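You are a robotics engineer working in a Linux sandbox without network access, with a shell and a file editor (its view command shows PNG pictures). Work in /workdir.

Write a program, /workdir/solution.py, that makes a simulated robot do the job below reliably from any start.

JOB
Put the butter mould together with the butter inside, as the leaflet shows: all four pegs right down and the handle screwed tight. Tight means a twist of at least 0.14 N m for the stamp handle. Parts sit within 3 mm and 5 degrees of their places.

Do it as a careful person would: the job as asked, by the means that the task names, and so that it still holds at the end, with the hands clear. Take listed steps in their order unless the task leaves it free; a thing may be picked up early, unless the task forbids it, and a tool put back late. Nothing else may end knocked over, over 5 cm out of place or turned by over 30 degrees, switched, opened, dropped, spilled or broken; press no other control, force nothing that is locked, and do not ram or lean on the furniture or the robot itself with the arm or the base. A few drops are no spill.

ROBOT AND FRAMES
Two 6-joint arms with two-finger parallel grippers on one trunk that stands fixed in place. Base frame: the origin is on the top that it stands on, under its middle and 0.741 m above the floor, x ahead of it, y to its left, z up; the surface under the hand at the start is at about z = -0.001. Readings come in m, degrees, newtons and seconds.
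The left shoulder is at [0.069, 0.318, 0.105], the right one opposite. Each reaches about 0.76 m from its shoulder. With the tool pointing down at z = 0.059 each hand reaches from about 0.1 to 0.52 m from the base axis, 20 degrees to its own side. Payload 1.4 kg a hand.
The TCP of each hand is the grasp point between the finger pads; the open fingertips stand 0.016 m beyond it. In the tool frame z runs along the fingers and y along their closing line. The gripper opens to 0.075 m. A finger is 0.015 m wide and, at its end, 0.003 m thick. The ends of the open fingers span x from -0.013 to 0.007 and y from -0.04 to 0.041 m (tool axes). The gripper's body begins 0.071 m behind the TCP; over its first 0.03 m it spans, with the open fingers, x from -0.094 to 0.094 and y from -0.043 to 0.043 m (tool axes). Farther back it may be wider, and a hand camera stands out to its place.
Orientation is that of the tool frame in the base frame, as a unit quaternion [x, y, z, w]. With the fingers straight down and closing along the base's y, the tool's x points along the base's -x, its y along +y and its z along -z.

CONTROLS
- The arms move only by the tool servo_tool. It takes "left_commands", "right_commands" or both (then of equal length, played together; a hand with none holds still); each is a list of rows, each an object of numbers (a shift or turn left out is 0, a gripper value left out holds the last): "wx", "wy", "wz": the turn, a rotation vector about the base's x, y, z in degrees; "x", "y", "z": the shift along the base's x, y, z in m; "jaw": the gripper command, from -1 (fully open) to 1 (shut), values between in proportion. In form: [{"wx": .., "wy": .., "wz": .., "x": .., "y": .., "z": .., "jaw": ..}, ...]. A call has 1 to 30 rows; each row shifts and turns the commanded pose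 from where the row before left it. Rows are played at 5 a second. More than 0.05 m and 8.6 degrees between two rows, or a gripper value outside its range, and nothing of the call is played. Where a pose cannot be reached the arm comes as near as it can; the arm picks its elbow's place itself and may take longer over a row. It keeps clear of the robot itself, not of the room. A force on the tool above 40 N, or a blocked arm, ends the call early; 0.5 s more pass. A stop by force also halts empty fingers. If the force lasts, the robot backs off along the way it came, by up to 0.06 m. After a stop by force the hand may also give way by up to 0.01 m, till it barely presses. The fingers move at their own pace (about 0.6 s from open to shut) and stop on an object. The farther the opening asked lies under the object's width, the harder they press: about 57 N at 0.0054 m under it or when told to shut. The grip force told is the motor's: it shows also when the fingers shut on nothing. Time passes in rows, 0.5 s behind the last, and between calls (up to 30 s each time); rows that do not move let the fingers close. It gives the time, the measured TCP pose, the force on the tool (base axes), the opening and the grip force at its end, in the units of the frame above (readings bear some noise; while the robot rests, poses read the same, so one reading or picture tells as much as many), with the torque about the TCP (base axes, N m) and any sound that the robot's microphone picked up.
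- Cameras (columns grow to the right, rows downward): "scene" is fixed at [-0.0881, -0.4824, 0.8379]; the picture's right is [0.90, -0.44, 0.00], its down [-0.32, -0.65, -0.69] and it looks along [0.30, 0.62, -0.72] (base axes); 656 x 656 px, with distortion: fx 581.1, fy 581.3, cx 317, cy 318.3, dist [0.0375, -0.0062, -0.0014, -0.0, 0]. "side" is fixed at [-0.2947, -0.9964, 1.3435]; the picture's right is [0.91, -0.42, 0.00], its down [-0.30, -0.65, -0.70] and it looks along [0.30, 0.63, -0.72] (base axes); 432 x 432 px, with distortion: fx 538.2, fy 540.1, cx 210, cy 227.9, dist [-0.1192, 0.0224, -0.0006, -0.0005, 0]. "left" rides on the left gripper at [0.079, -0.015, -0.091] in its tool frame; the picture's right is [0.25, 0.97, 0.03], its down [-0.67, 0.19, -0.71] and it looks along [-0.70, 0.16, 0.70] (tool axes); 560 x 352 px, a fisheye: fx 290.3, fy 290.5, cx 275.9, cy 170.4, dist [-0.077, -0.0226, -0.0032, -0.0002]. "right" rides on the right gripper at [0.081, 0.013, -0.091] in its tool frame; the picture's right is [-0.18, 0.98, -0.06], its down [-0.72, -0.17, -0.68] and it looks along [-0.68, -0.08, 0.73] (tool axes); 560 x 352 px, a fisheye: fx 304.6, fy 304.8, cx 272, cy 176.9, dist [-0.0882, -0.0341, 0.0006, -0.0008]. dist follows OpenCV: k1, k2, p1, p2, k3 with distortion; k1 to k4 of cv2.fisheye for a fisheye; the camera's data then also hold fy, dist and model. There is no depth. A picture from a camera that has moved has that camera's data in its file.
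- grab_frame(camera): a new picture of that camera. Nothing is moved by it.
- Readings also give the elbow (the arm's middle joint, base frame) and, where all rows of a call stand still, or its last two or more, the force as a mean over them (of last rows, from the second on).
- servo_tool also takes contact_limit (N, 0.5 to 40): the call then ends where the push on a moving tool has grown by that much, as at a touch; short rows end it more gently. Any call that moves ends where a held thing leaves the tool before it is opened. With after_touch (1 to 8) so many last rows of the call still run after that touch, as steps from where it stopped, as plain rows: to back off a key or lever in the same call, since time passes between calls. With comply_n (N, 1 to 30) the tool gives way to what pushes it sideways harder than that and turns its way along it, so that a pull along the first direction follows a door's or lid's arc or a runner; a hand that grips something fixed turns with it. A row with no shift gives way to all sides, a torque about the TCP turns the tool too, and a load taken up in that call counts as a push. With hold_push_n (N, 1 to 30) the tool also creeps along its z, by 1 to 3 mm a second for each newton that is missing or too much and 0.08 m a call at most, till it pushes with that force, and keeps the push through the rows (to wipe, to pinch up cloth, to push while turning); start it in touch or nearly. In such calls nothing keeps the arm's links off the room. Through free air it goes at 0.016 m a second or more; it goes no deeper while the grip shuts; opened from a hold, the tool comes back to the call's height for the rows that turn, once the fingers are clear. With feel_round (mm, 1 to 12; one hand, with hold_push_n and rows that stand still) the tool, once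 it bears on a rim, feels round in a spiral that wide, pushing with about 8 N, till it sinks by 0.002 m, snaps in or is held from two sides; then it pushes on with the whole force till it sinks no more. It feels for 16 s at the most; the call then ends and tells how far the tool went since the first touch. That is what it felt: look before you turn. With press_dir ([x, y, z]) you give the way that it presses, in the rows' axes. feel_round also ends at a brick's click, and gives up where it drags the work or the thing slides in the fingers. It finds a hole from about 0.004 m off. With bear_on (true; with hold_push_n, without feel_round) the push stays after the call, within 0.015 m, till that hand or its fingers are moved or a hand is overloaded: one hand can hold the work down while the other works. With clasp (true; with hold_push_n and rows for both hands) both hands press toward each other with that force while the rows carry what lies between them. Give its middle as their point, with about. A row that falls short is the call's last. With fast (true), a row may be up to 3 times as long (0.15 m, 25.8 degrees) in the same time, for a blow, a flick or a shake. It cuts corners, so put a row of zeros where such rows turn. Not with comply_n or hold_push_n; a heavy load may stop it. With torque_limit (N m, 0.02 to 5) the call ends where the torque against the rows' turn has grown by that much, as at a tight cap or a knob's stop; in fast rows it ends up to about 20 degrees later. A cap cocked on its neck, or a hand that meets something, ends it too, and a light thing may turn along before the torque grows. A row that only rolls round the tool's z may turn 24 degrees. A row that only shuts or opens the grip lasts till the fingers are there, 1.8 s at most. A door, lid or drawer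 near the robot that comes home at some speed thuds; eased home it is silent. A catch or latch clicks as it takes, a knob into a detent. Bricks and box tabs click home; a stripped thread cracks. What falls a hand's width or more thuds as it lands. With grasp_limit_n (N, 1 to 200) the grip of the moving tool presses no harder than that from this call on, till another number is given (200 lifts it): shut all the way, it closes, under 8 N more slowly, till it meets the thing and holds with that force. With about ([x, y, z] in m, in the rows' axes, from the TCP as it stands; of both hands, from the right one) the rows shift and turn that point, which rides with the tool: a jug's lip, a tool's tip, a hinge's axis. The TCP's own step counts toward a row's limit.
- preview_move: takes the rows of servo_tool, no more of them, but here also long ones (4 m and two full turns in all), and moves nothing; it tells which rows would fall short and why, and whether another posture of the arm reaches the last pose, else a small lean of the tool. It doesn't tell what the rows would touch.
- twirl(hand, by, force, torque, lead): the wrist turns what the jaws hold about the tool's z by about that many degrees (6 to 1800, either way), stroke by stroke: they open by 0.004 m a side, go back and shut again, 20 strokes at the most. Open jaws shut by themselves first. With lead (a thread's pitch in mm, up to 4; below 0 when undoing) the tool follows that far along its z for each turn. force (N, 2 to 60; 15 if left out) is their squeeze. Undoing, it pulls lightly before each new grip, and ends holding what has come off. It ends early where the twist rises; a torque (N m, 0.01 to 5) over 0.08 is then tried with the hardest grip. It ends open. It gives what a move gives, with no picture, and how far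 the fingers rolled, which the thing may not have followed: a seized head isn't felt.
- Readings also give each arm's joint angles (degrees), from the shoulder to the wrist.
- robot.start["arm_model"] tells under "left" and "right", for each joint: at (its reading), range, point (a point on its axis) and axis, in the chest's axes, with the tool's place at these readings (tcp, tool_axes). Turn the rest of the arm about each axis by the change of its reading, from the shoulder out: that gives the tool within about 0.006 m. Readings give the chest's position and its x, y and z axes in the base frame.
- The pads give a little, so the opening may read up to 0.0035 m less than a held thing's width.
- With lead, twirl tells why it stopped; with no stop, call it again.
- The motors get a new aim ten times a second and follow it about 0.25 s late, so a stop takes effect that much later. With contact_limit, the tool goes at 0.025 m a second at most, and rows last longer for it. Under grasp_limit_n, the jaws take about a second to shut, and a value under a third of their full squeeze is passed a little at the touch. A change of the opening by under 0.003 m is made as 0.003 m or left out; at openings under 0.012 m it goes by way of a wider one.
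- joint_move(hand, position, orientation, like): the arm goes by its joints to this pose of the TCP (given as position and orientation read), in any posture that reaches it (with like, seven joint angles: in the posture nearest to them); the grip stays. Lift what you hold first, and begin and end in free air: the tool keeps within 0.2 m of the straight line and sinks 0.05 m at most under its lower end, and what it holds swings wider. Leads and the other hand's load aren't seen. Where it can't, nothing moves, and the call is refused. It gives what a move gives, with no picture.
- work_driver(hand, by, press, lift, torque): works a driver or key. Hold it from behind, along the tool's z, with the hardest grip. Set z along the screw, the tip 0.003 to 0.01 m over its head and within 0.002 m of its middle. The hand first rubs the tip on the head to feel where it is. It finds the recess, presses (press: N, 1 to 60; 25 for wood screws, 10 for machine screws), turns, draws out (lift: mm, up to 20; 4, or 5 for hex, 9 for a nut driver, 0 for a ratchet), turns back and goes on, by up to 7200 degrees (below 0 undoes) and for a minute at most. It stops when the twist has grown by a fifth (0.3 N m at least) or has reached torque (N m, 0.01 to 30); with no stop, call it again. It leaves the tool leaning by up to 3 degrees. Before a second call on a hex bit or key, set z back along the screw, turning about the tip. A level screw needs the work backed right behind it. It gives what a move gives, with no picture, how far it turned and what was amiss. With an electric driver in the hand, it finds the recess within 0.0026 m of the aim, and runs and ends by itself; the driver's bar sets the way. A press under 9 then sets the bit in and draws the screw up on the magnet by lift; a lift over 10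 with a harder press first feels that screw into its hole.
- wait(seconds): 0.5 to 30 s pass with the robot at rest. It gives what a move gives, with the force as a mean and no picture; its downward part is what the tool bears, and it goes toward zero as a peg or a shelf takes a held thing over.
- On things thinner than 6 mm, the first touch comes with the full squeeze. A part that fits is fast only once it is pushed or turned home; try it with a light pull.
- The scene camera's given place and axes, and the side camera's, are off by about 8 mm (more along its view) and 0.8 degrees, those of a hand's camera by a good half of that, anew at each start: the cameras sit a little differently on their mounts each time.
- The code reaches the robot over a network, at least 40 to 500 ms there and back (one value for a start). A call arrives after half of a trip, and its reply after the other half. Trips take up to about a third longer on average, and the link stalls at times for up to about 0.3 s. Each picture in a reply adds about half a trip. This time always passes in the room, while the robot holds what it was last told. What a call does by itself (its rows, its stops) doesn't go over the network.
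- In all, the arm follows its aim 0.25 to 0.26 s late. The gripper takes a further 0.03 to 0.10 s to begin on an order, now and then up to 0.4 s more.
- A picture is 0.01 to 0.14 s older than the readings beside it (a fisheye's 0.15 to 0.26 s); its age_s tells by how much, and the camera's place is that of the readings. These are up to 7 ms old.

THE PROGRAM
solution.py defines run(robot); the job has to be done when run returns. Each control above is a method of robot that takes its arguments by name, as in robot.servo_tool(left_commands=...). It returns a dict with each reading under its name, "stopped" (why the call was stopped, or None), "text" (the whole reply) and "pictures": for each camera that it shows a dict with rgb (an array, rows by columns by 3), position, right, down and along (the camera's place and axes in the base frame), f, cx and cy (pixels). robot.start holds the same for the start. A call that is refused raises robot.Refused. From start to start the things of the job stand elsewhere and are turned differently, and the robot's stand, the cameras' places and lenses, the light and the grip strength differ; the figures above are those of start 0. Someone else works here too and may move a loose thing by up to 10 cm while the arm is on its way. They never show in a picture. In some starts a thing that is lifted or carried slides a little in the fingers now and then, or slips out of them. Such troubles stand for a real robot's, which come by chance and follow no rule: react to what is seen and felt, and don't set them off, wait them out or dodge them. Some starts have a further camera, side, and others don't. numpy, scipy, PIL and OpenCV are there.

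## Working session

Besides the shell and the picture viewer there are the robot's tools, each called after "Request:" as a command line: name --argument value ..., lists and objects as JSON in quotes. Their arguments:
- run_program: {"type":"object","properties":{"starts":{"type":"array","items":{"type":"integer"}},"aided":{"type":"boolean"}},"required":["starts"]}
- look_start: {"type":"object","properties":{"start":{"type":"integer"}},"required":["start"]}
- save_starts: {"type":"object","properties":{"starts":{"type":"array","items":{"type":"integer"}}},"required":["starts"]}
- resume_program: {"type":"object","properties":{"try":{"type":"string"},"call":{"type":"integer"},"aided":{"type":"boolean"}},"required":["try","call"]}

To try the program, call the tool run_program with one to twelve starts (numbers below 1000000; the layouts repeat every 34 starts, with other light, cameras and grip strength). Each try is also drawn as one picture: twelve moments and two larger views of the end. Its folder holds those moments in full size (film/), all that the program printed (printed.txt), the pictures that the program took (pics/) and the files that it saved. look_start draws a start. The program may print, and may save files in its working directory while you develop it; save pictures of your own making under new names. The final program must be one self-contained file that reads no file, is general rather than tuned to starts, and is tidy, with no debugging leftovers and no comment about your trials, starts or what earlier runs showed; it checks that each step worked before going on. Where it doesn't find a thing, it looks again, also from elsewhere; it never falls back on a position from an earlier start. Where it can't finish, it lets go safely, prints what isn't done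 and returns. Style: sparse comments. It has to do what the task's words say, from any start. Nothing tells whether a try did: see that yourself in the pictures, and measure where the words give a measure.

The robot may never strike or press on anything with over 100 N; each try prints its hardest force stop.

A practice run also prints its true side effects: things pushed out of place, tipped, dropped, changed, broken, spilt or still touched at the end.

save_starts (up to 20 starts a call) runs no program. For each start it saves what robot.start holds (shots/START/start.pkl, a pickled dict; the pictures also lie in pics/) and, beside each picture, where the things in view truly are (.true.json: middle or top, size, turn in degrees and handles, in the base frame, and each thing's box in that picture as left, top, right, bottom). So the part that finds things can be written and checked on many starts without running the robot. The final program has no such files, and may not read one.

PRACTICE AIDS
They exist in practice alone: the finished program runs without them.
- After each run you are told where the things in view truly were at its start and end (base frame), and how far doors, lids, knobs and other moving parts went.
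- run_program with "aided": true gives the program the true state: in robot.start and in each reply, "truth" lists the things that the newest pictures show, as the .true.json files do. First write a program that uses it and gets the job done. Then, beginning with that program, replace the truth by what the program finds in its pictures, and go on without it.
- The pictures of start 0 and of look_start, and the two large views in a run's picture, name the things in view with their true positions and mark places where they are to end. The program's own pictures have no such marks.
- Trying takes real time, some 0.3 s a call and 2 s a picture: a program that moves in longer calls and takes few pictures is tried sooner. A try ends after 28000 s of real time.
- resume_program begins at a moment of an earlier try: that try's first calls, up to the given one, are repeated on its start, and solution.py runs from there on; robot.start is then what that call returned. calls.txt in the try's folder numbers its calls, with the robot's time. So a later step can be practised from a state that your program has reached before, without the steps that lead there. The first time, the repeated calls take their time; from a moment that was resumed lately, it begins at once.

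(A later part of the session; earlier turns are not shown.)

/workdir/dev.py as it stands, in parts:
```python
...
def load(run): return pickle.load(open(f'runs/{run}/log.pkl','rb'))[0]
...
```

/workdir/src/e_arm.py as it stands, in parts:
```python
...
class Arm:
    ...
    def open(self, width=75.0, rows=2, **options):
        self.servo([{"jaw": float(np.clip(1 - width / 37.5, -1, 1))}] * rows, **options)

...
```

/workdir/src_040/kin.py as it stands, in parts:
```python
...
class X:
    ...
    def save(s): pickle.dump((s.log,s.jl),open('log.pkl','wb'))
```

View /workdir/runs/044_start1053/film.png

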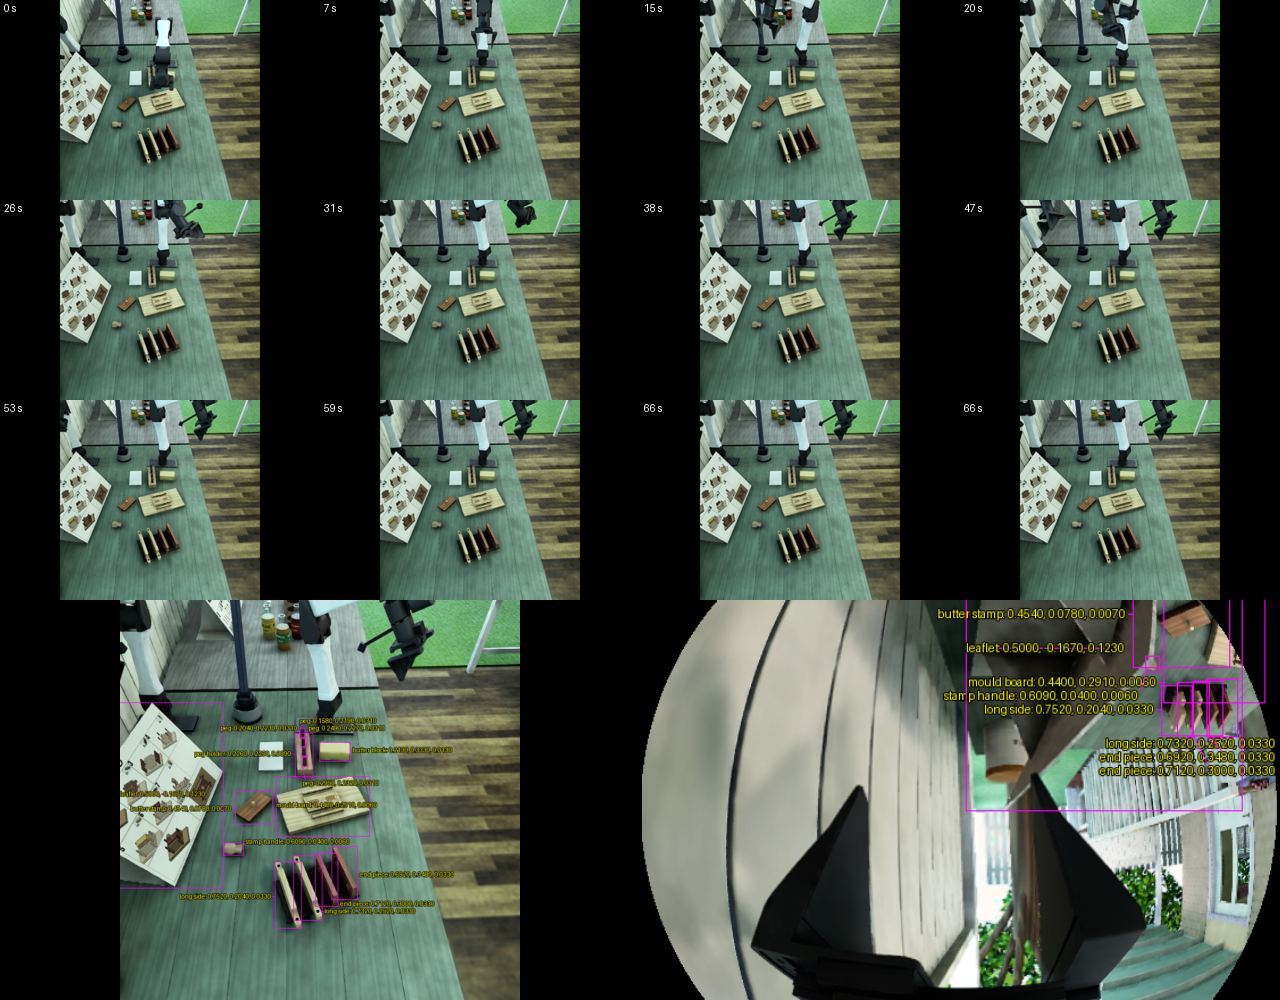

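```bash
cd /workdir && cat src/i_survey.py
```

```text
# ---------------------------------------------------------------- looking round

TABLE = np.array([(x, y) for x in range(50, 810, 150) for y in range(-750, 760, 150)])
GROUND = np.mgrid[-200:900:12, -900:900:12, 0:1].T[0]
HAUNTS = np.array([(x, y, 15) for x in range(60, 620, 180) for y in range(-630, 640, 180)])
YAWS = {"leaflet": range(0, 360, 12), "board": range(0, 180, 10), "rack": range(0, 360, 10), "jar": [0],
        "peg holder": range(0, 180, 10), "handle": range(0, 360, 20), "peg": range(0, 360, 15)}
FIXED, RAW, TUNED = (5, 0.5), (8, 3), (1.5, 0.4)  # how far off a camera's pose may be
WIDE, NARROW = (18, 10, 5, 3), (8, 4, 3)
IN_HAND = np.array([1.2, 0.4, 0.8, 0.7, 2, 0.7])  # how a part may lie between the pads
SURER = {"peg": 0.6, "butter": (1, 0.25, 1, 0.3, 1, 0.3)}

# The poses in which a part rests on a level face.
RESTS = {
    "long side": [pose()],
    "end piece": [pose()],
    "peg": [pose(Z * 7) @ turn(Y * 90) @ pose(-Z * 34)],
    "butter": [pose()],
    "stamp": [pose()],
    "handle": [pose(Z * 16.2) @ turn(Y * 85) @ pose(-Z * 25), pose()],
}


def slides(*ranges):
    """Moves of a part between the pads: sideways, downward, and tipping."""
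    return np.array([pose(PAD + (x, 0, z), rot(Y * tilt)) @ pose(-PAD) for x, z, tilt in itertools.product(*ranges)])


# Where less than a share of a held part's outline is seen, some slides are tried. They have to show so much more of it.
PLATE_SLIDES = [(0.9, slides([0], range(-7, 29, 7), [0]), 0.05),
                (0.78, slides(range(-16, 17, 8), (-4, 4, 12), range(-36, 37, 12)), 0.1)]
SLIDES = [(0.6, slides((0, -5, 5), (0, 7, 14), (0, -12, 12)), 0.17), (0.42, slides((0, -5, 5), (0, 6), (-24, 24, -36, 36)), 0.17)]


def tumbles(part, height):
    """The ways in which a part may have come to lie or lean on something so high, as turns about its middle."""
    if part.kind in ("peg", "handle"):
        angles = [(0, pitch, yaw) for pitch in range(0, 181, 22)
                  for yaw in np.linspace(0, 360, int(1 + 26 * np.sin(pitch * RAD)), endpoint=False)]
    else:
        angles = itertools.product(range(0, 360 if part.kind == "stamp" else 180, 30), (0, -20, 20, -50, 50, 90), range(0, 180, 12))
    corners = part.shape.points - part.shape.centre
    return [pose(Z * (height - (corners @ R[2]).min() - part.shape.centre[2]), R) for R in attitudes(angles)]


def toppled(shape, T):
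    """The pose turned about the middle, so that the face under the middle lies level."""
    planes, centre = Solid(shape.points).planes, apply(T, shape.centre)
    face = T[:3, :3] @ planes[(planes[:, :3] @ T[2, :3] / (planes @ np.r_[shape.centre, 1])).argmax(), :3]
    return pose(centre, rot(unit(np.cross(Z, face)) * angle(face, -Z))) @ pose(-centre) @ T


def assemblage(kind):
    """A thing as it rests on the table, with what it holds."""
    root = Thing(kind, pose())
    if kind == "rack":
        return [root] + [Thing(plate, pose((0, y, 10)), root, (4, 0.6, 0.3, 2, 0.3, 0.7)) for plate, y, _ in SLOTS]
    if kind == "peg holder":
        return [root] + [Thing("peg", pose((x, 0, 6)), root, (0.7, 0.7, 0.3, 1.2, 1.2, 0)) for x in (-69, -23, 23, 69)]
    return [root]


def strays(family):
    """The ways in which one plate may stand elsewhere in the rack: in its slot, or in a gap beside it."""
    return [{plate: pose((0, at, 10))} for plate, (_, y, _) in zip(family[1:], SLOTS) for at in (y - 26, y, y + 26)
            if family[0].kind == "rack" and abs(at) < 80 and abs(at - plate.T[1, 3]) > 13]


def around(point):
    return point[:2] + np.array(list(itertools.product((-65, 65), repeat=2)))


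def leeway(root, shift, yaw):
    """A loose part may lie on something. What was found level stays so, but close views tell the butter's tilt."""
    give = min(shift, 3) * (root.kind in RESTS)
    tilt = give * (abs(root.T[2, :3]).max() < 0.9999 or root.kind == "butter" and shift < 10)
    return shift, shift, give, tilt, tilt, yaw


class Lookout(Scene):
    def __init__(self, robot):
        super().__init__(robot)
        self.tuned = []
        self.board = None
        balls = [arm.balls(arm.q[None], arm.width) for arm in self.arms]
        rings = [ring(r + 20, 0) + c for centres, radii in balls for c, r in zip(centres[0], radii)]
        self.ground = np.vstack(rings + [ring(125, 0) + foot for foot in FOOT.values()])[:, :2]

    def doubt(self, view):
        return FIXED if not view.arm else TUNED if view.arm in self.tuned else RAW

    def make_way(self, arm):
        if not self.other(arm).held:
            self.park(self.other(arm))

    def note_table(self, view):
        """Widens the known part of the table by what a view shows. Beyond it there may be a wall."""
        share, inside = view.picture.sample(paint_shares(view)["table"].astype(np.float32), apply(inv(view.eye()), GROUND))
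        seen = inside & (share > 0.7) & (unit(view.eye()[:3, 3] - GROUND)[..., 2] > 0.3)
        self.ground = np.vstack([self.ground, GROUND[cv2.erode(seen.astype(np.uint8), np.ones((3, 3))) > 0, :2]])
        self.walls = ConvexHull(self.ground).equations
        return view

    def sweep(self):
        """Pictures of the whole table, from high above it and from the fixed cameras."""
        def roomy(q):
            return self.clearance(arm, q[None], 75)[0] > 10

        views = []
        for camera, data in self.robot.start["pictures"].items():
            self.note_table(View(data, self.arms, next((a for a in self.arms if a.hand == camera), None)))
        for arm in self.arms:
            arm.parking = TUCKED + arm.q * (1, 0, 0, 0, 0, 1)
            arm.follow([arm.parking])
            self.note_table(self.view(arm.hand))
        for arm in self.arms:
            for swing, width in ((-65, 75), (-25, 8), (15, 75), (55, 30)):
                postures = TUCKED + arm.outward * np.array([(swing - less, 0, 0, 0, 30, -90) for less in (0, 15, 30)])
                for q in list(filter(roomy, postures))[:1]:
                    arm.open(width)
                    self.travel(arm, q)
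                    views.append(self.note_table(self.view(arm.hand)))
            arm.open()
            arm.parking = next(filter(roomy, TUCKED + np.outer(range(65, -11, -15), np.eye(6)[0]) * arm.outward), arm.parking)
            log("parking", arm.parking, len(views))  #DEV
            self.park(arm)
        return views + [self.note_table(self.view(camera)) for camera in self.robot.start["pictures"] if camera not in HANDS]

    def fit_mount(self, arm, views):
        """Corrects the hand camera's place by where it sees the fingers."""
        def tools(mount, reaches):
            for view in views:
                nodes = gripper(Node(None, inv(mount), spread=(4, 0.2)), view.width, traced=True)
                fit(view.picture, nodes, reaches)
                yield nodes[2].support + nodes[3].support, nodes[0]

        best = max(tools(arm.mount, (30, 20, 10, 5, 3)), key=first)[1].T
        shifts = [offset(best, tool.T) for _, tool in tools(inv(best), (5, 3, 3))]
        arm.mount = inv(best @ twist(np.median(shifts, 0)))

    def face(self, point, near, slant=0, steep=1.0):
        """Turns a hand's camera on a point from a new place, the line of sight changed by slant. Gives the arm, or None."""
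        def sameness(q):
            before, after = (arm.place(np.array([arm.q, q])) @ arm.mount)[:, :3, 3] - point
            return abs(angle(before, after) - slant) + angle(after, Z) / 4 if slant else abs(norm(q - arm.q) - 40)

        for arm in sorted(self.tuned or self.arms, key=lambda a: (not a.held, norm(FOOT[a.hand] - point))):
            self.make_way(arm)
            if not arm.held and arm.width < 70:
                arm.open()
            for q in sorted(self.viewpoints(arm, point, near, 12 + 3 * slant, steep), key=sameness):
                if self.route(arm, q, 40) is not None:
                    self.travel(arm, q, 40)
                    return arm
        return None

    def glimpse(self, point, near, slant=0):
        arm = self.face(point, near, slant)
        return [self.view(arm.hand)] if arm else []

    def find(self, views, family, spots, least, yaws=None):
        """Moves the family to where the views show it best. Tells whether they do."""
        root, others = family[0], [t for t in self.things if t not in family]
        before, leads = root.T, []
        turns = [turn(Z * yaw) for yaw in yaws or YAWS.get(root.kind, range(0, 180, 12))]
        for view, root.T in itertools.product(views, RESTS.get(root.kind, [before])):
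            leads += [(score, move @ root.T, view) for score, move in proposals(view, family, others, spots, turns)[:3]]
        best = None
        top = (0, 0)  #DEV
        for score, root.T, view in sorted(leads, key=first, reverse=True)[:12]:
            for stray in [{}] + strays(family):
                spreads = {**dict.fromkeys(family), **dict.fromkeys(stray, (6, 3, 0, 0, 0, 1)), root: leeway(root, 15, 8)}
                match = Match(view, others + family, spreads, self.doubt(view), (14, 8, 5, 3), stray)
                total = score + match.support(*family) - 0.05 * len(stray)
                top = max(top, (score, total - score), key=sum)  #DEV
                if total > least:
                    least, best, strayed = total, match, stray
        root.T = before
        if best:
            best.accept()
            for plate in strayed:
                plate.rest(root, plate.T, (4, 1.5, 0.3, 1, 0.3, 1.5))
        log("find", root.kind, bool(best), "%.2f+%.2f" % top, root.centre(), best and best.view.arm and best.view.arm.hand, error(root), [round(t.T[1, 3]) for t in family[1:] if t.kind in PLATES] or "")  #DEV
        return best is not None

    def confirm(self, family, yaws=None):
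        """Tells whether a closer view shows the family at the same place."""
        root = family[0]
        for slant in (0, 35, 35):
            before = root.centre()
            views = self.glimpse(before, 190 + root.shape.radius, slant)
            if self.find(views, family, [before[:2]], 1.2, yaws) and norm(root.centre() - before) < 35:
                return True
        return False

    def hunt(self, family, points, yaws=None):
        """Looks at one point after the other until the family is found."""
        return any(self.find(self.glimpse(point, 250 + family[0].shape.radius), family, around(point), 1.2, yaws)
                   and self.confirm(family, yaws) for point in points)

    def align(self, view, others):
        """Corrects a view by the things that it shows, and marks where it has none of their edges."""
        spreads = {t: t.spread if t.parent else leeway(t, 1.5, 0.6) for t in others if t.kind not in ("leaflet", "jar")}
        match = Match(view, others, spreads, TUNED, NARROW)
        view.slack = match.tool() @ inv(view.unslacked())
        view.strange = np.ones(view.picture.rgb.shape[:2], np.float32)
        for node in filter(lambda node: node.shape, match.shapes):
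            u, v = view.picture.project(trace(view.picture, node, match.shapes, 1.0)[0])[0].round().astype(int).T
            view.strange[v, u] = 0
        view.strange = cv2.erode(view.strange, np.ones((3, 3)))

    def grounded(self, part, T, view):
        """The pose moved along the line of sight until the part touches something."""
        depths = np.arange(-60, 31)
        shifts = np.outer(depths, unit(apply(T, part.shape.centre) - view.eye()[:3, 3]))
        gaps = self.distance(apply(T, part.shape.outposts) + shifts[:, None], [part]).min(1)
        return pose(shifts[(abs(gaps) + abs(depths) / 6).argmin()]) @ T

    def leads(self, view, part, point):
        """The likeliest poses of a fallen part near a point, not all of them at one place."""
        def ray(T):
            return unit(apply(T, part.shape.centre) - view.eye()[:3, 3])

        others, leads, found = [t for t in self.things if t is not part], [], []
        for spots, height in ((around(point), 8), ([self.board.centre()[:2]], 84)):
            if norm(spots[0] - point[:2]) < 200:
                found += proposals(view, [Thing(part.kind, pose())], others, spots, tumbles(part, height), view.strange)
        for _, T in sorted(found, key=first, reverse=True)[:300]:
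            if len(leads) < 24 and sum(norm(ray(T) - ray(lead)) < 0.1 for lead in leads) < 10:
                leads.append(self.grounded(part, T, view))
        return leads

    def weigh(self, views, part, T, lying=False):
        """Fits a guess at a part's pose to one view after the other. Gives its merit, how many views show it, and the pose."""
        if lying:
            T = self.grounded(part, toppled(part.shape, T), views[0])
        scatter, matches = np.diag(np.square(level(12, 12, 0.01 if lying else 12))), []
        least = scatter / 150
        for view, reaches in [(view, (12, 6, 3)) for view in views] + [(view, (4, 3)) for view in views]:
            matches.append(Match(view, self.things, {part: scatter}, (2.5, 0.4), reaches, {part: T}))
            T, pivot = matches[-1].pose(part), matches[-1].nodes[part].parent
            axes = np.kron(np.eye(2), pivot.T[:3, :3])
            scatter = axes @ pivot.scatter @ axes.T + least
        matches = matches[len(views):]
        counts = np.array([match.nodes[part].count for match in matches])
        merit = counts @ [match.merit(part) for match in matches] / (counts.sum() + 4) + 0.06 * lying
        afloat = abs(self.distance(apply(T, part.shape.outposts), [part]).min()) * (norm(offset(part.origin, T)[:5]) > 6)
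        return merit - np.clip(afloat - 4, 0, 5) / 50, sum(match.support(part) > 0.5 for match in matches), T

    def recover(self, part, point):
        """Tells whether two views agree on a loose part near a point, however it lies."""
        views, guesses = [], [part.origin]
        for near in (260, 190, 190, 220):
            views = self.glimpse(point, near + part.shape.radius, 35) + views[:1]
            if not views:
                break
            self.align(views[0], [t for t in self.things if t is not part])
            fits = sorted((self.weigh(views, part, T) for T in guesses + self.leads(views[0], part, point)), key=first)
            merit, shown, T = max(fits + [self.weigh(views, part, T, True) for *_, T in fits[-4:]], key=first)
            point, guesses = apply(T, part.shape.centre), [part.origin, T]
            log("recover", part.kind, "%.2f" % merit, shown, point, round(angle(T[:3, 2], Z)), error(Thing(part.kind, T)))  #DEV
            if merit < 0.6:
                break
            if merit > 0.72 and shown == 2:
                part.rest(None, T)
                return True
        return False

    def seek(self, root):
        """Finds a thing again that was moved or has fallen."""
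        last = root.centre() * (1, 1, 0) + Z * 20
        points = [last] * 3 + sorted(HAUNTS, key=lambda point: norm(point - last))
        if root.kind in RESTS:
            found = any(self.recover(root, point) for point in points[1:10] + points)
        else:
            found = self.hunt(self.family(root), points, range(-40, 41, 8))
        if not found:
            raise Trouble(f"the {root.kind} is not to be found")

    def discover(self, views, kind):
        family = assemblage(kind)
        if not (self.find(views, family, TABLE, 1.15) and self.confirm(family) or self.hunt(family, sorted(HAUNTS, key=norm) * 2)):
            raise Trouble(f"the {kind} is not to be found")
        self.things += family
        return family[0]

    def sight_board(self, arm, reaches):
        """The readings, the tool's pose as seen from the board, and its weights. None if the board is not seen."""
        view, board = self.view(arm.hand), self.board
        match = Match(view, self.things, {board: None}, (12, 4), reaches)
        if match.support(board) < 0.65:
            if not self.find([view], [board], around(board.centre()), 1.35, range(-40, 41, 8)):
                return None
            match = Match(view, self.things, {board: None}, (12, 4), (6, 3))
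        scatter = match.slack.scatter + np.diag([0.4] * 3 + [0.15] * 3) ** 2
        return view.read, view.way, inv(board.T) @ match.tool(), np.linalg.inv(np.linalg.cholesky(scatter))

    def tune(self, arm):
        """Learns the arm's errors from views of the board. Two odd views in a row mean that the board was moved."""
        board, known = self.board, self.board.T
        self.make_way(arm)
        postures = self.viewpoints(arm, board.centre(), 235, 300)
        postures = postures[np.argsort(-postures[:, 1])[:max((postures[:, 1] > -32).sum(), 60)]]
        sightings, used, odd = [], [], 0
        for _ in range(min(28, len(postures))):
            apart = norm((postures[:, None] - (used or [np.median(postures, 0)])) / (1, 1, 1, 1, 1, 2.5)).min(1)
            used.append(postures[apart.argmax() if used else apart.argmin()])
            path, before = self.route(arm, used[-1], 50), board.centre()
            if path is None or not arm.follow(path):
                continue
            sighting = self.sight_board(arm, (40, 25, 12, 6, 3, 3)[min(len(sightings), 2):])
            if not sighting:
                continue
            sightings = sightings * bool(norm(board.centre() - before) < 15) + [sighting]
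            placed, misfits = arm.calibrate(sightings, board.T, 25)
            log("tune", arm.hand, misfits, placed[:3, 3], arm.errors[0])  #DEV
            odd = (odd + 1) * (misfits[-1] >= max(misfits.max(), 5))
            if misfits.max() > 5 and len(sightings) > 1:
                del sightings[misfits.argmax()]
                if odd == 2:
                    sightings, odd = [sighting], 0
                placed, _ = arm.calibrate(sightings, board.T, 25)
            board.T = placed
            if len(sightings) == 8:
                break
        if len(sightings) > 5:
            if self.tuned and norm(offset(known, board.T)) < 14:
                board.T, _ = arm.calibrate(sightings, known, 0.5)
            self.tuned.append(arm)

    def survey(self):
        views = self.sweep()
        for arm in self.arms:
            self.fit_mount(arm, [view for view in views if view.arm is arm])
        for kind in ("leaflet", "jar", "tile"):
            family = assemblage(kind)
            self.things += family * self.find(views, family, TABLE, 1.25)
        behind = next((t.T[:2, 1] for t in self.things if t.kind == "leaflet"), X[:2])  # the leaflet has its back to the wall
        self.walls = self.walls[self.walls[:, :2] @ behind > 0.7]
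        self.board = self.discover(views, "board")
        for arm in sorted(self.arms, key=lambda a: norm(FOOT[a.hand] - self.board.centre())):
            self.tune(arm)
        if not self.tuned:
            raise Trouble("no hand sees the board well enough")
        for thing in self.things[:-1]:
            self.find(views, [thing], [thing.centre()[:2]], 1.25)
        for kind in ("rack", "peg holder", "butter", "stamp", "handle"):
            self.discover(views, kind)
        self.unknown = 0

    def look(self, arm, root, wide=False, loose=()):
        """Updates a thing, what stands on it and what the hand holds from a new picture."""
        view, family, held = self.view(arm.hand), self.family(root), arm.held
        spreads = {t: t.spread for t in family + self.family(held) if t.spread is not None}
        if root:
            spreads[root] = leeway(root, 6, 3) if wide else leeway(root, 1.5, 0.6)
        spreads.update(loose)
        matches = [Match(view, self.things, spreads, TUNED, reaches) for reaches in [WIDE] * wide + [NARROW]]
        match = max(matches, key=lambda match: match.support(*family))
        log("look", "%.2f" % match.support(*family), "slack", offset(pose(), match.slack.T), *["| %s %.2f/%d %s" % (t.kind, match.support(t), match.nodes[t].count, offset(t.T, match.pose(t))) for t in spreads if t is root or t is held or t in loose])  #DEV
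        if root and match.support(*family) < 0.5:
            raise Lost(root)
        match.accept()
        arm.slack = view.slack
        if held:
            carried = held.kind in PLATES and np.ndim(held.spread) == 1
            plumb = pose(PAD, rot(Y * heading(-arm.world()[2, 2::-2]))) @ pose(-PAD)
            for enough, moves, margin in PLATE_SLIDES if carried else SLIDES:
                margin += 0 if carried else 5 / (match.nodes[held].count + 5)
                self.refit(match, held, plumb @ moves @ inv(plumb) @ held.T, IN_HAND * (3, 1, 4, 1, 3, 1), enough, margin)
            arm.blind = (arm.blind + 1) * (match.support(held) < 0.42)
            if arm.blind:
                raise Lost(held)
        return match

    def refit(self, match, part, guesses, spread, enough, margin):
        """Unless a match shows enough of a part, moves the part to a guess that the picture shows clearly better."""
        if match.support(part) < enough:
            best = max((Match(match.view, self.things, {part: spread}, None, (12, 6, 3), {part: T}) for T in guesses),
                       key=lambda other: other.support(part))
            log("slide? %s %.2f -> %.2f" % (part.kind, match.support(part), best.support(part)), offset(part.T, best.pose(part)), "TAKEN" * int(best.support(part) > max(match.support(part) + margin, 0.55)))  #DEV
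            if best.support(part) > max(match.support(part) + margin, 0.55):
                part.rest(part.parent, best.pose(part), 1.5 * np.array(part.spread))
                match.nodes[part] = best.nodes[part]
```

```bash
cd /workdir && python3 - <<E
from PIL import Image
import json
d='runs/044_start1053/pics/'
names=['000_scene','000_side','000_right','005_right','029_right','033_right']
ims=[Image.open(d+n+'.png').convert('RGB') for n in names]
W=Image.new('RGB',(1680,900))
x=0
for i,im in enumerate(ims):
    im.thumbnail((560,540))
    W.paste(im,((i%3)*560,(i//3)*540))
W.save('pics/s1053.png')
for n in names:
    j=json.load(open(d+n+'.json'));print(n,{k:j[k] for k in j if k in('position','along')})
E
```

```text
000_scene {'position': [1.1211, 0.2768, 0.8755], 'along': [-0.6221, -0.0056, -0.7829]}
000_side {'position': [0.6187, -0.4676, 0.8759], 'along': [-0.111, 0.6617, -0.7415]}
000_right {'position': [0.3132, -0.2756, 0.2224], 'along': [0.6359, -0.0865, -0.767]}
005_right {'position': [0.1812, -0.2787, 0.3348], 'along': [0.9638, -0.0989, -0.2472]}
029_right {'position': [0.2676, -0.2024, 0.459], 'along': [0.1165, 0.666, -0.7368]}
033_right {'position': [0.2699, -0.3632, 0.4625], 'along': [0.5375, 0.4412, -0.7187]}
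```

View /workdir/pics/s1053.png

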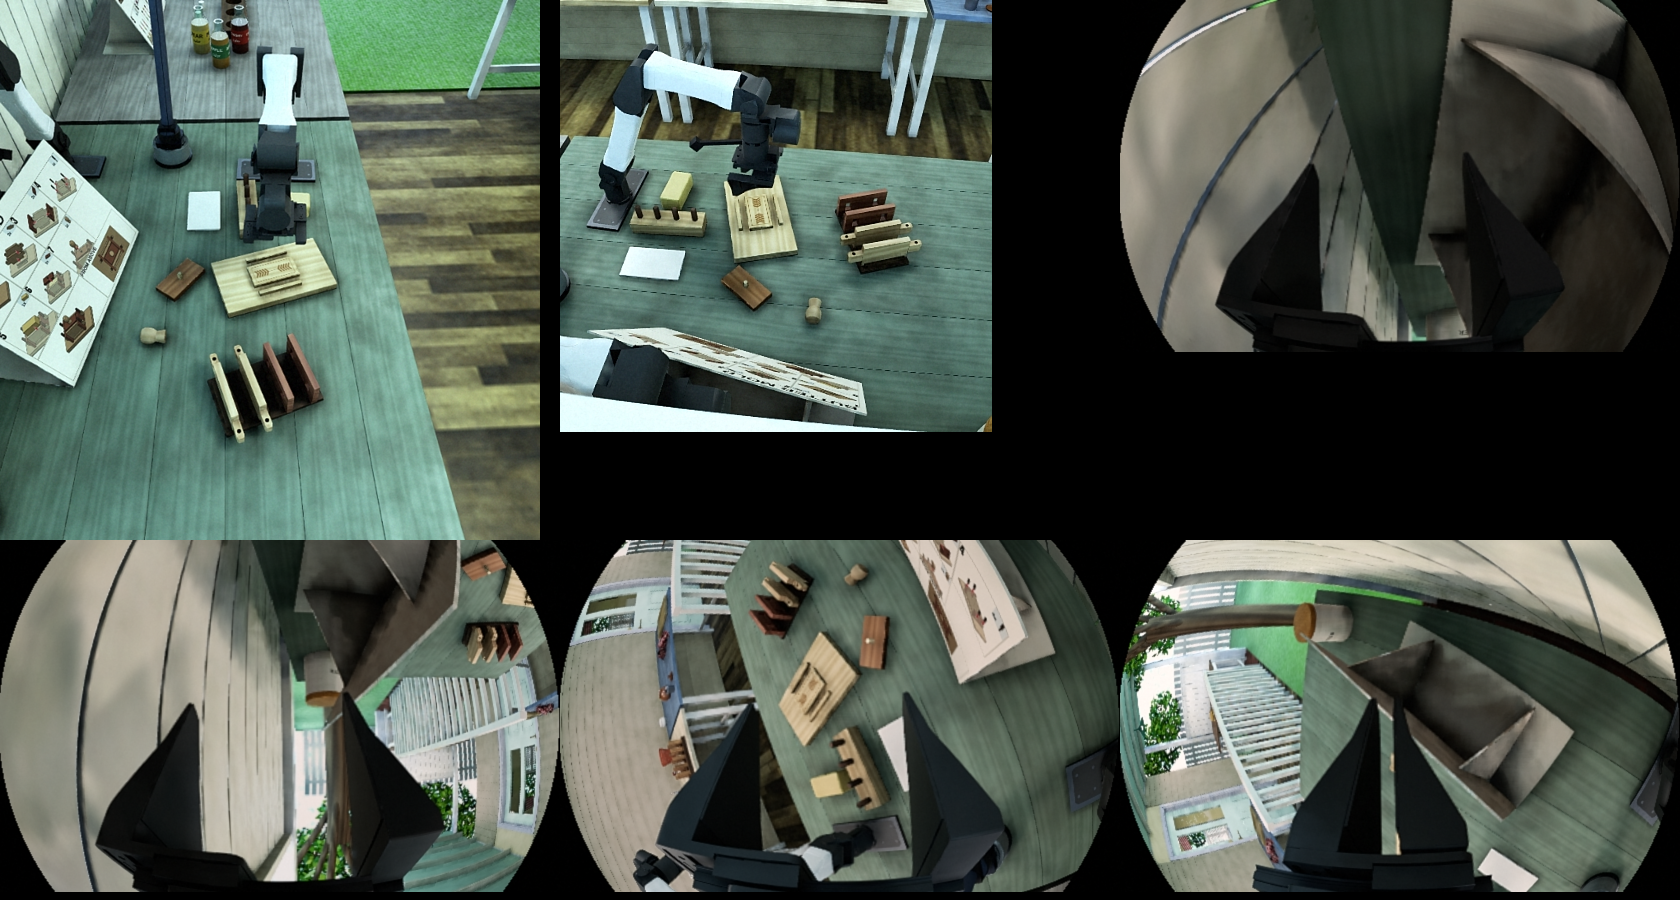

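```bash
cd /workdir && grep -n "walls\|def paint_shares" -r src/*.py && sed -n '/^def paint_shares/,/^def /p' src/h_search.py && sed -n 1,60p src/h_search.py && cat runs/044_start1053/pics/033_right.json | head -c 900; grep -ln "note_table" *.py | grep -v final | head -20
```

```text
src/g_scene.py:122:        self.things, self.walls = [], np.zeros((0, 3))
src/g_scene.py:141:        return -(points[..., :2] @ self.walls[:, :2].T + self.walls[:, 2]).max(-1, initial=-130)
src/g_scene.py:144:        """How far points are from the walls, from the table and from the things."""
src/h_search.py:17:def paint_shares(view):
src/i_survey.py:103:        self.walls = ConvexHull(self.ground).equations
src/i_survey.py:341:        self.walls = self.walls[self.walls[:, :2] @ behind > 0.7]
src/m_job.py:268:        butter.rest(arm, butter.T, IN_HAND * (0.08, 0.08, 0.08, 0.08, 1, 0.08))  # the walls hide too much of it
src/z_dev.py:74:                             tuned=[a.hand for a in job.tuned], walls=job.walls, things=[(t.kind, t.T, idx(t.parent), {k: v for k, v in vars(t).items() if k not in ("kind", "T", "parent", "shape")}) for t in job.things])
src/z_dev.py:82:    job.walls, job.unknown = S["walls"], 0
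def paint_shares(view):
    """For each pixel, how likely each paint is."""
    if view.paints is None:
        red, green, blue = np.log(view.picture.smooth + 12).transpose(2, 0, 1)
        tint = np.dstack([red - green, green - blue, green])
        grid = np.mgrid[0:720:12, -700:700:12, 0:1].reshape(3, 1, -1).T
        samples, inside = view.picture.sample(tint, apply(inv(view.eye()), grid))
        samples = samples[inside & (samples[..., 0] < -0.1) & (samples[..., 1] > -0.02) & (samples[..., 2] > 3.9)]
        cast = np.median(samples, 0) - PAINTS["table"][0] if len(samples) > 20 else np.zeros(3)
        odds = np.dstack([(1 + norm((tint - mean - follows * cast) / spread) ** 2 / 8) ** -5.5 / np.prod(spread)
                          for mean, spread, follows in PAINTS.values()])
        share = dict(zip(PAINTS, (odds / odds.sum(-1, keepdims=True)).transpose(2, 0, 1)))
        share["pale"] = share["pale"] + share.pop("glaring")
        share["brown"] = share["pale"] + share["red"]
        darker = (cv2.morphologyEx(blue, cv2.MORPH_CLOSE, np.ones((61, 61))) - blue - 0.1) * 4
        share["print"] = (share["brown"] + share["dark"]) * darker.clip(0, 1)
        share["paper"] = (share["white"] + share["pale"]) * (1 - darker.clip(0, 1))
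        view.paints = {paint: values.astype(np.float16) for paint, values in share.items()}
    return view.paints


def fill(image, corners, value):


# ---------------------------------------------------------------- finding things by colour and outline

# Mean and spread of (log red/green, log green/blue, log green), and how far each follows the table's tint.
PAINTS = {
    "table": ((-0.26, 0.18, 4.65), (0.06, 0.05, 0.4), 1.0),
    "pale": ((0.05, 0.31, 5.0), (0.07, 0.11, 0.4), 0.5),
    "glaring": ((0, 0.15, 5.58), (0.04, 0.068, 0.08), 0),
    "red": ((0.34, 0.41, 4.2), (0.11, 0.14, 0.5), 0.4),
    "dark": ((0.15, 0.25, 3.45), (0.1, 0.14, 0.5), 0.4),
    "white": ((-0.02, 0.06, 5.35), (0.05, 0.06, 0.25), 0.4),
    "black": ((-0.05, -0.02, 3.9), (0.07, 0.09, 0.6), 0.4),
}


def paint_shares(view):
    """For each pixel, how likely each paint is."""
    if view.paints is None:
        red, green, blue = np.log(view.picture.smooth + 12).transpose(2, 0, 1)
        tint = np.dstack([red - green, green - blue, green])
        grid = np.mgrid[0:720:12, -700:700:12, 0:1].reshape(3, 1, -1).T
        samples, inside = view.picture.sample(tint, apply(inv(view.eye()), grid))
        samples = samples[inside & (samples[..., 0] < -0.1) & (samples[..., 1] > -0.02) & (samples[..., 2] > 3.9)]
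        cast = np.median(samples, 0) - PAINTS["table"][0] if len(samples) > 20 else np.zeros(3)
        odds = np.dstack([(1 + norm((tint - mean - follows * cast) / spread) ** 2 / 8) ** -5.5 / np.prod(spread)
                          for mean, spread, follows in PAINTS.values()])
        share = dict(zip(PAINTS, (odds / odds.sum(-1, keepdims=True)).transpose(2, 0, 1)))
        share["pale"] = share["pale"] + share.pop("glaring")
        share["brown"] = share["pale"] + share["red"]
        darker = (cv2.morphologyEx(blue, cv2.MORPH_CLOSE, np.ones((61, 61))) - blue - 0.1) * 4
        share["print"] = (share["brown"] + share["dark"]) * darker.clip(0, 1)
        share["paper"] = (share["white"] + share["pale"]) * (1 - darker.clip(0, 1))
        view.paints = {paint: values.astype(np.float16) for paint, values in share.items()}
    return view.paints


def fill(image, corners, value):
    cv2.fillConvexPoly(image, cv2.convexHull((corners * 8).clip(-3e4, 3e4).astype(np.int32)), value, shift=3)


def unexplained(view, things, paints):
    """The shares of some paints, less what these things and the arms account for."""
    picture, back = view.picture, inv(view.eye())
    masks = np.ones((len(paints),) + picture.rgb.shape[:2], np.uint8)
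    for thing in things:
        for solid in thing.shape.solids:
            points = np.vstack([solid.points, solid.points[solid.ends].mean(1)])
            pixels, inside = picture.project(apply(back @ thing.world(), points))
            for mask, paint in zip(masks[1:], paints[1:]):
                if inside.any() and (paint == solid.paint or thing.kind == "leaflet"):
                    fill(mask, pixels, 0)
    for arm, q, width in view.postures:
        if arm is not view.arm:
            centres, radii = arm.balls(q[None], width)
            for centre, radius in zip(apply(back, centres[0]), radii):
                pixel, inside = picture.project(centre)
                for mask in masks[1:] if inside else ():
                    cv2.circle(mask, pixel.astype(int).tolist(), int(picture.f * radius / norm(centre)), 0, -1)
    for node in gripper(Node(None, inv(view.mount())), view.width)[1:] if view.arm else ():
{"position": [0.2699, -0.3632, 0.4625], "right": [-0.71, -0.223, -0.6679], "down": [-0.4549, 0.8693, 0.1934], "along": [0.5375, 0.4412, -0.7187], "f": 282.5, "cx": 278.4, "cy": 182.4, "fy": 282.7, "dist": [-0.0652, -0.0186, -0.0009, -0.0009], "model": "fisheye", "age_s": 0.244}edit7.py
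solution.py
t39.py
```

```bash
cd /workdir && cat src/g_scene.py
```

```text
# ---------------------------------------------------------------- the things on the table

def level(shift, yaw, give=0.0):
    """Spread of a thing that stands on a level face."""
    return shift, shift, give, give, give, yaw


class Thing:
    """T is its pose on what carries it: another thing, an arm, or the table (None)."""

    def __init__(self, kind, T, parent=None, spread=None):
        self.kind, self.shape = kind, SHAPES[kind]
        self.origin = T  # where it stood when a hand last came for it
        self.margin = 2  # how much it hides round itself in fits that leave it out
        self.rest(parent, T, spread)

    def rest(self, parent, T, spread=None):
        """From now on the thing is expected within a spread of this pose."""
        self.parent, self.T, self.expected, self.spread = parent, T, T, spread

    def world(self):
        return self.parent.world() @ self.T if self.parent else self.T

    def centre(self):
        return apply(self.world(), self.shape.centre)

    def root(self):
        return self.parent.root() if isinstance(self.parent, Thing) else self


class View:
    """A picture, and how the arms stood when it was taken."""

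    def __init__(self, data, arms, arm=None):
        self.picture, self.arm = Picture(data), arm
        if arm:
            self.read, self.way, self.width, self.slack = arm.read, arm.way, arm.width, arm.slack
        else:
            self.slack = pose(Z * ERROR_MEAN[4, 2])
        self.postures = [(a, a.q, a.width) for a in arms]
        self.paints = self.strange = None

    def mount(self):
        return self.arm.mount if self.arm else pose()

    def unslacked(self):
        if not self.arm:
            return self.picture.pose
        return true_pose(self.arm.hand, self.arm.errors, self.arm.angles(self.read) - PLAY * self.way)

    def eye(self):
        return self.slack @ self.unslacked() @ self.mount()


def gripper(tool, width, traced=False):
    fingers = [Node(tool, pose(Y * s * width / 2), FINGERS[s], margin=0 if traced else 1.2, traced=traced) for s in SIGNS]
    return [tool, Node(tool, pose(), PALM, traced=False)] + fingers


class Match:
    """Fits the things named in spreads to a view, starting from guesses. The other things only hide them."""

    def __init__(self, view, things, spreads, doubt, reaches, guesses=()):
        self.view, self.spreads = view, spreads
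        tool = Node(None, inv(view.mount()))
        self.slack = Node(tool, pose(), spread=doubt)
        self.nodes = {view.arm: tool, None: Node(self.slack, inv(view.slack @ view.unslacked()))}
        pivots = [self.slack]

        def node(thing):
            if thing not in self.nodes:
                if isinstance(thing, Arm):
                    self.nodes[thing] = Node(node(None), thing.world())
                else:
                    T = guesses[thing] if thing in guesses else thing.T
                    about = pose(PAD if thing.parent is view.arm is not None else apply(T, thing.shape.centre))
                    pivots.append(Node(node(thing.parent), about, spread=spreads.get(thing)))
                    if thing.parent and thing not in guesses:
                        pivots[-1].prior = thing.expected @ inv(T) @ about
                    self.nodes[thing] = Node(pivots[-1], inv(about) @ T, thing.shape, traced=thing in spreads,
                                             margin=thing.margin * (thing not in spreads))
            return self.nodes[thing]

        self.shapes = [node(t) for t in things] + (gripper(tool, view.width) if view.arm else [])
        fit(view.picture, pivots + self.shapes, reaches)

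    def pose(self, thing):
        return self.nodes[thing].parent.T @ self.nodes[thing].T

    def support(self, *things):
        """The share of the things' outlines that the picture shows."""
        nodes = [self.nodes[t] for t in things]
        return sum(n.support * (n.count + 1) for n in nodes) / (sum(n.count for n in nodes) + 4)

    def merit(self, thing):
        """Like support, but an edge that another thing accounts for tells less, and the colour tells too."""
        node, view, shares = self.nodes[thing], self.view, [0]
        if not len(node.hits):
            return 0
        for solid in thing.shape.solids:
            points = apply(node.seen(), 0.6 * solid.points[::1 + len(solid.points) // 16] + 0.4 * solid.centre)
            pixels, inside = view.picture.project(points)
            u, v = pixels[inside & unhidden(points, self.shapes, node)].round().astype(int).T
            shares += list(0.2 * paint_shares(view)[solid.paint][v, u] - 0.4 * paint_shares(view)["table"][v, u])
        return self.support(thing) * (0.6 + 0.4 * view.picture.sample(view.strange, node.hits[None])[0].mean()) + np.mean(shares)

    def tool(self):
        return inv(self.slack.T @ self.nodes[None].T)

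    def accept(self):
        for thing in self.spreads:
            thing.T = self.pose(thing)
        self.view.slack = self.tool() @ inv(self.view.unslacked())


class Scene:
    def __init__(self, robot):
        self.robot = robot
        self.arms = [Arm(robot, hand) for hand in HANDS]
        self.things, self.walls = [], np.zeros((0, 3))
        self.unknown = 60  # until all things are found, the table counts as this much higher
        self.random = np.random.default_rng(0)
        for arm in self.arms:
            data = robot.start["pictures"].get(arm.hand) or robot.grab_frame(camera=arm.hand)["pictures"][arm.hand]
            arm.mount = inv(arm.read) @ Picture(data).pose

    def view(self, camera):
        arm = next((a for a in self.arms if a.hand == camera), None)
        return View(self.robot.grab_frame(camera=camera)["pictures"][camera], self.arms, arm)

    def family(self, root):
        return sorted((t for t in self.things if t.root() is root), key=lambda t: t is not root)

    def other(self, arm):
        return self.arms[arm is self.arms[0]]

    def inland(self, points):
        """How far points are from where a wall may stand."""
        return -(points[..., :2] @ self.walls[:, :2].T + self.walls[:, 2]).max(-1, initial=-130)

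    def distance(self, points, ignore=(), table=True):
        """How far points are from the walls, from the table and from the things."""
        result = np.minimum(points[..., 2] + 130 * (not table), self.inland(points))
        for thing in self.things:
            if thing not in ignore:
                shape, local = thing.shape, apply(inv(thing.world()), points)
                near = norm(local - local.clip(shape.points.min(0), shape.points.max(0))) < result
                result[near] = np.minimum(result[near], shape.gap(local[near]))
        return result

    def clearance(self, arm, q, width, ignore=(), load=None, beside=None):
        """The least room round the arm and round points that it carries. The other arm is as it is, or as beside."""
        (centres, radii), other, ignore = arm.balls(q, width), self.other(arm), [*ignore, arm.held]
        far, far_radii = other.balls((other.q if beside is None else beside)[None], other.width)
        far_radii[-len(LINK_BALLS):] += arm.aloof
        rooms = [(self.distance(centres[:, :-2], ignore) - radii[:-2]).min(1), 2 * arm.own_room(q, centres, radii),
                 (norm(centres[:, :, None] - far) - radii[:, None] - far_radii).min((1, 2)) - 8,
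                 (centres[:, :-5, 2] - radii[:-5]).min(1) - self.unknown]
        if load is not None:
            points = np.array([apply(T, load) for T in arm.place(q)])
            own = norm(points[:, :, None] - centres[:, None, -5:]) - radii[-5:]
            rooms += [self.distance(points, ignore).min(1), STAND.distance(points).min(1) + 10, own.min((1, 2))]
        return np.min(rooms, 0)

    def route(self, arm, goal, margin=25):
        """Joint angles that lead to the goal with room to spare, or None."""
        def raised(q, by):
            return np.clip(q + (0, -by, 0, by, 0, 0), np.minimum(LOW, q), np.maximum(HIGH - 1, q))

        def tucked(q):
            return TUCKED + q * (1, 0, 0, 0, 0, 1)

        start = arm.q
        lifts = sorted(itertools.product((0, 7, 15, 28), repeat=2), key=sum)
        paths = [[start, raised(start, a), raised(goal, b), goal] for a, b in lifts]
        paths += [[*path[:2], tucked(start), tucked(goal), *path[2:]] for path in paths]
        paths.append([start, arm.reach(lifted(arm.world(), 45)), *paths[-1][2:]])
        detours = (start + goal) / 2 + self.random.normal((0, -15, 0, 0, 0, 0), (25, 15, 20, 20, 25, 40), (120, 6))
        paths += [[start, q, goal] for q in detours.clip(LOW + 3, HIGH - 3)]
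        best, chosen = -0.6 * margin, None
        for tried, path in enumerate(paths):
            q = np.vstack([np.linspace(a, b, int(abs(b - a).max() / 3) + 2) for a, b in zip(path, path[1:])])
            room = self.clearance(arm, arm.bounded(q), arm.width, load=arm.cargo())
            room = np.min([room, 10 * arm.spare(q)[:, 2] + 60, 2 * outreach(arm.hand, q) - 150], 0)
            gone = np.r_[0, np.cumsum(abs(np.diff(q, axis=0)).max(1))]
            needed = np.minimum(np.minimum(room[0] + 0.5 * gone, room[-1] + 0.5 * (gone[-1] - gone)) - 2, margin)
            spare = (room - needed).min()
            if spare > best and room.min() > min(room[0], room[-1], 8) - 2 and arm.spare(q).min() > -12:
                best, chosen = spare, np.array(path[1:])
            if best >= -margin * (tried > 30):
                break
        return chosen

    def travel(self, arm, goal, margin=25):
        for extra in (0, 20):
            path = self.route(arm, goal, margin + extra)
            if path is None and goal is not arm.parking:
                self.park(arm)
                path = self.route(arm, goal, margin + extra)
            if path is None:
                log("NOWAY", arm.q, goal, self.clearance(arm, np.array([arm.q, goal]), arm.width, load=arm.cargo()))  #DEV
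                raise Trouble("there is no free way for the arm")
            done = arm.follow(path, 22 if arm.held or extra else 32)
            arm.slack = pose()
            if done:
                return
        raise Trouble("the arm is stopped on its way")

    def park(self, arm):
        if abs(arm.q - arm.bounded(arm.parking)).max() > 5:
            self.travel(arm, arm.parking)
            arm.relax()

    def viewpoints(self, arm, target, near, count, steep=1.0):
        """Postures from which the hand's camera sees a point past the fingers, the close and duly steep ones first."""
        def gazes():
            tools = forward(arm.hand, q + arm.errors[0])
            return (tools @ arm.mount)[:, :3, 3], tools[:, :3, :3] @ unit(np.array([-0.5, 0, 1]))

        q = self.random.uniform((0, -50, -62, -75, -60, -112), (0, 60, 65, -5, 60, 112), (30000, 6))
        eyes, gaze = gazes()
        hits = eyes + gaze * (target - eyes)[:, 2:] / gaze[:, 2:]
        q[:, 0] = (heading(target - FOOT[arm.hand]) - heading((hits - FOOT[arm.hand]).T) + 180) % 360 - 180
        eyes, gaze = gazes()
        rays, far = unit(target - eyes), norm(target - eyes)
        ahead = (rays * gaze).sum(1)
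        good = (ahead > 0.96) & (far > near) & (rays[:, 2] < -0.45) & (eyes[:, 2] > 190) & (abs(q[:, 0]) < 130)
        q = q[good][np.argsort((far + 400 * abs(rays[:, 2] + steep) - 2500 * ahead)[good])][:4 * count]
        q = q[(arm.spare(q).min(1) > 0) & (outreach(arm.hand, q) > 100)]
        return q[self.clearance(arm, q, 75, load=arm.cargo()) > 50][:count] if len(q) else q
```

```bash
cd /workdir && cat t39.py; ls runs | grep -E "start(33|67|101|135|339|373|1053)$"; grep -n "^class Arm" -A48 src/e_arm.py; grep -n "def follow" -A22 src/e_arm.py; grep -n "^TUCKED\|^FOOT" src/*.py
```

```text
from dev import *
np.set_printoptions(precision=0)
ims=[];lab=[]
for name in sys.argv[1:]:
    r=Run(name);s=int(name.split('start')[1]);sc0=Lookout(Fake(shot(s)))
    for c,d in sc0.robot.start['pictures'].items(): sc0.note_table(View(d,sc0.arms,next((a for a in sc0.arms if a.hand==c),None)))
    sc,views=replay_views(r,s,min(9,len([p for p in r.pics if 'arms' in p])));sc.ground,sc.walls=sc0.ground,sc0.walls;o=[]
    def room(a,q): C,R=a.balls(q[None],75);return int((sc.inland(C[0,:-2])-R[:-2]).min())
    for i in range(8):
        a=sc.arms[i//4];o.append(room(a,TUCKED+a.outward*np.array([(-65,-25,15,55)[i%4],0,0,0,30,-90])))
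        if len(views)>8: sc.note_table(views[i])
        if i%4==3: o.append([room(a,TUCKED+a.outward*np.array([w,0,0,0,0,0])) for w in (65,35,5)])
    print(s,*o)
    im=np.zeros((180,180,3),np.uint8)
    for x,y in sc.ground: cv2.circle(im,(int(90-y/10),int(130-x/10)),0,(0,200,0))
    for f in FOOT.values(): cv2.circle(im,(int(90-f[1]/10),int(130-f[0]/10)),30,(255,0,0))
    ims.append(im);lab.append(s)
mont(ims,7,'pics/m.png',1,flip=False,labels=lab)
016_start33
018_start33
028_start33
037_start339
043_start373
044_start1053
62:class Arm:
63-    """Poses are in the base frame, shifted so that the table's top is at z = 0."""
64-
65-    def __init__(self, robot, hand):
66-        self.robot, self.hand = robot, hand
67-        self.outward = 1 if hand == "left" else -1
68-        self.parking = TUCKED + (65 * self.outward, 0, 0, 0, 0, 0)
69-        self.errors = ERROR_MEAN
70-        self.slack = pose()  # what the latest picture adds to the model
71-        self.way = np.zeros(6)  # where each joint stands in its play
72-        self.doubt = np.full(6, 0.1)  # variance of the command as it is known here
73-        self.shy = SHY
74-        self.aloof = 30.0  # how far it keeps from the other arm's links
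75-        self.load = self.grip_width = 0.0
76-        self.held = self.mount = None
77-        self.blind = 0  # how many pictures in a row have not shown what is held
78-        self.note(robot.start)
79-        self.command = self.read
80-
81-    def note(self, reply):
82-        self.reply = reply
83-        position, orientation, width = [reply[f"{self.hand}_{name}"] for name in ("position", "orientation", "width")]
84-        self.read = pose(np.multiply(position, 1000), Rotation.from_quat(orientation).as_matrix())
85-        self.width, self.torque = width * 1000, reply[f"{self.hand}_torque"][2]
86-        self.squeeze = reply[f"{self.hand}_grasp_force"]
87-        self.shift = reading_shift(self.hand, self.errors)
88-        self.motors = self.angles(self.read)
89-
90-    def angles(self, read):
91-        return inverse(self.hand, pose(-self.shift) @ read)
92-
93-    @property
94-    def q(self):
95-        return self.motors - PLAY * self.way
96-
97-    def place(self, q):
98-        return self.slack @ true_pose(self.hand, self.errors, q)
99-
100-    def world(self):
101-        return self.place(self.q)
102-
103-    def solve(self, T):
104-        zero = self.errors[0]
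105-        q = inverse(self.hand, T) - zero
106-        for _ in range(3):
107-            q = inverse(self.hand, T @ np.linalg.inv(self.place(q)) @ forward(self.hand, q + zero)) - zero
108-        return q
109-
110-    def reading(self, q):
225:    def follow(self, path, pace=30.0, free=True, urge=0.0, **options):
226-        """Moves through joint angles at pace mm a row, leading each joint by its friction."""
227-        if self.spare(np.array(path)).min() < -12:
228-            raise Trouble("the arm does not reach there")
229-        corners = np.vstack([self.q, path])
230-        tools = forward(self.hand, corners)
231-        steps = []
232-        for a, b, A, B in zip(corners, corners[1:], tools, tools[1:]):
233-            d = offset(A, B)
234-            count = int(max(norm(d[:3]), 4.2 * norm(d[3:]), 4.2 * abs(b - a).max()) / pace) + 1
235-            steps += list(np.linspace(a, b, count + 1)[1:])
236-        anchor, lead, run, joints = corners[0], np.zeros(6), np.zeros(6), []
237-        for q in self.bounded(steps):
238-            moved = (q - anchor) * (abs(q - anchor) > 0.12)
239-            run = np.where(moved * run < 0, 0, run) + moved
240-            anchor, lead = anchor + moved, np.sign(run) * (LAG + PLAY)
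241-            joints += [q + lead] if joints else [corners[0] + lead, q + lead]
242-        carry = self.strain(Z * self.load)
243-        if not self.play(np.array(joints + joints[-1:]) + carry + urge, **options):
244-            return False
245-        self.way = np.where(abs(run) > 0.8, np.sign(run), self.way)
246-        if free and self.q[2] > -40:
247-            most = 0.4 + 2 * np.sqrt(self.doubt)
src/d_kin.py:7:FOOT = {"left": np.array([60.0, 300, 105]), "right": np.array([60.0, -300, 105])}
src/e_arm.py:11:TUCKED = np.array([0, -14, -14, -8, 0, 0.0])
```

Request:
save_starts --starts '[1053]'

```text
shots/1053: start.pkl, pics/000_scene.true.json, pics/000_right.true.json, pics/000_left.true.json, pics/000_side.true.json
```

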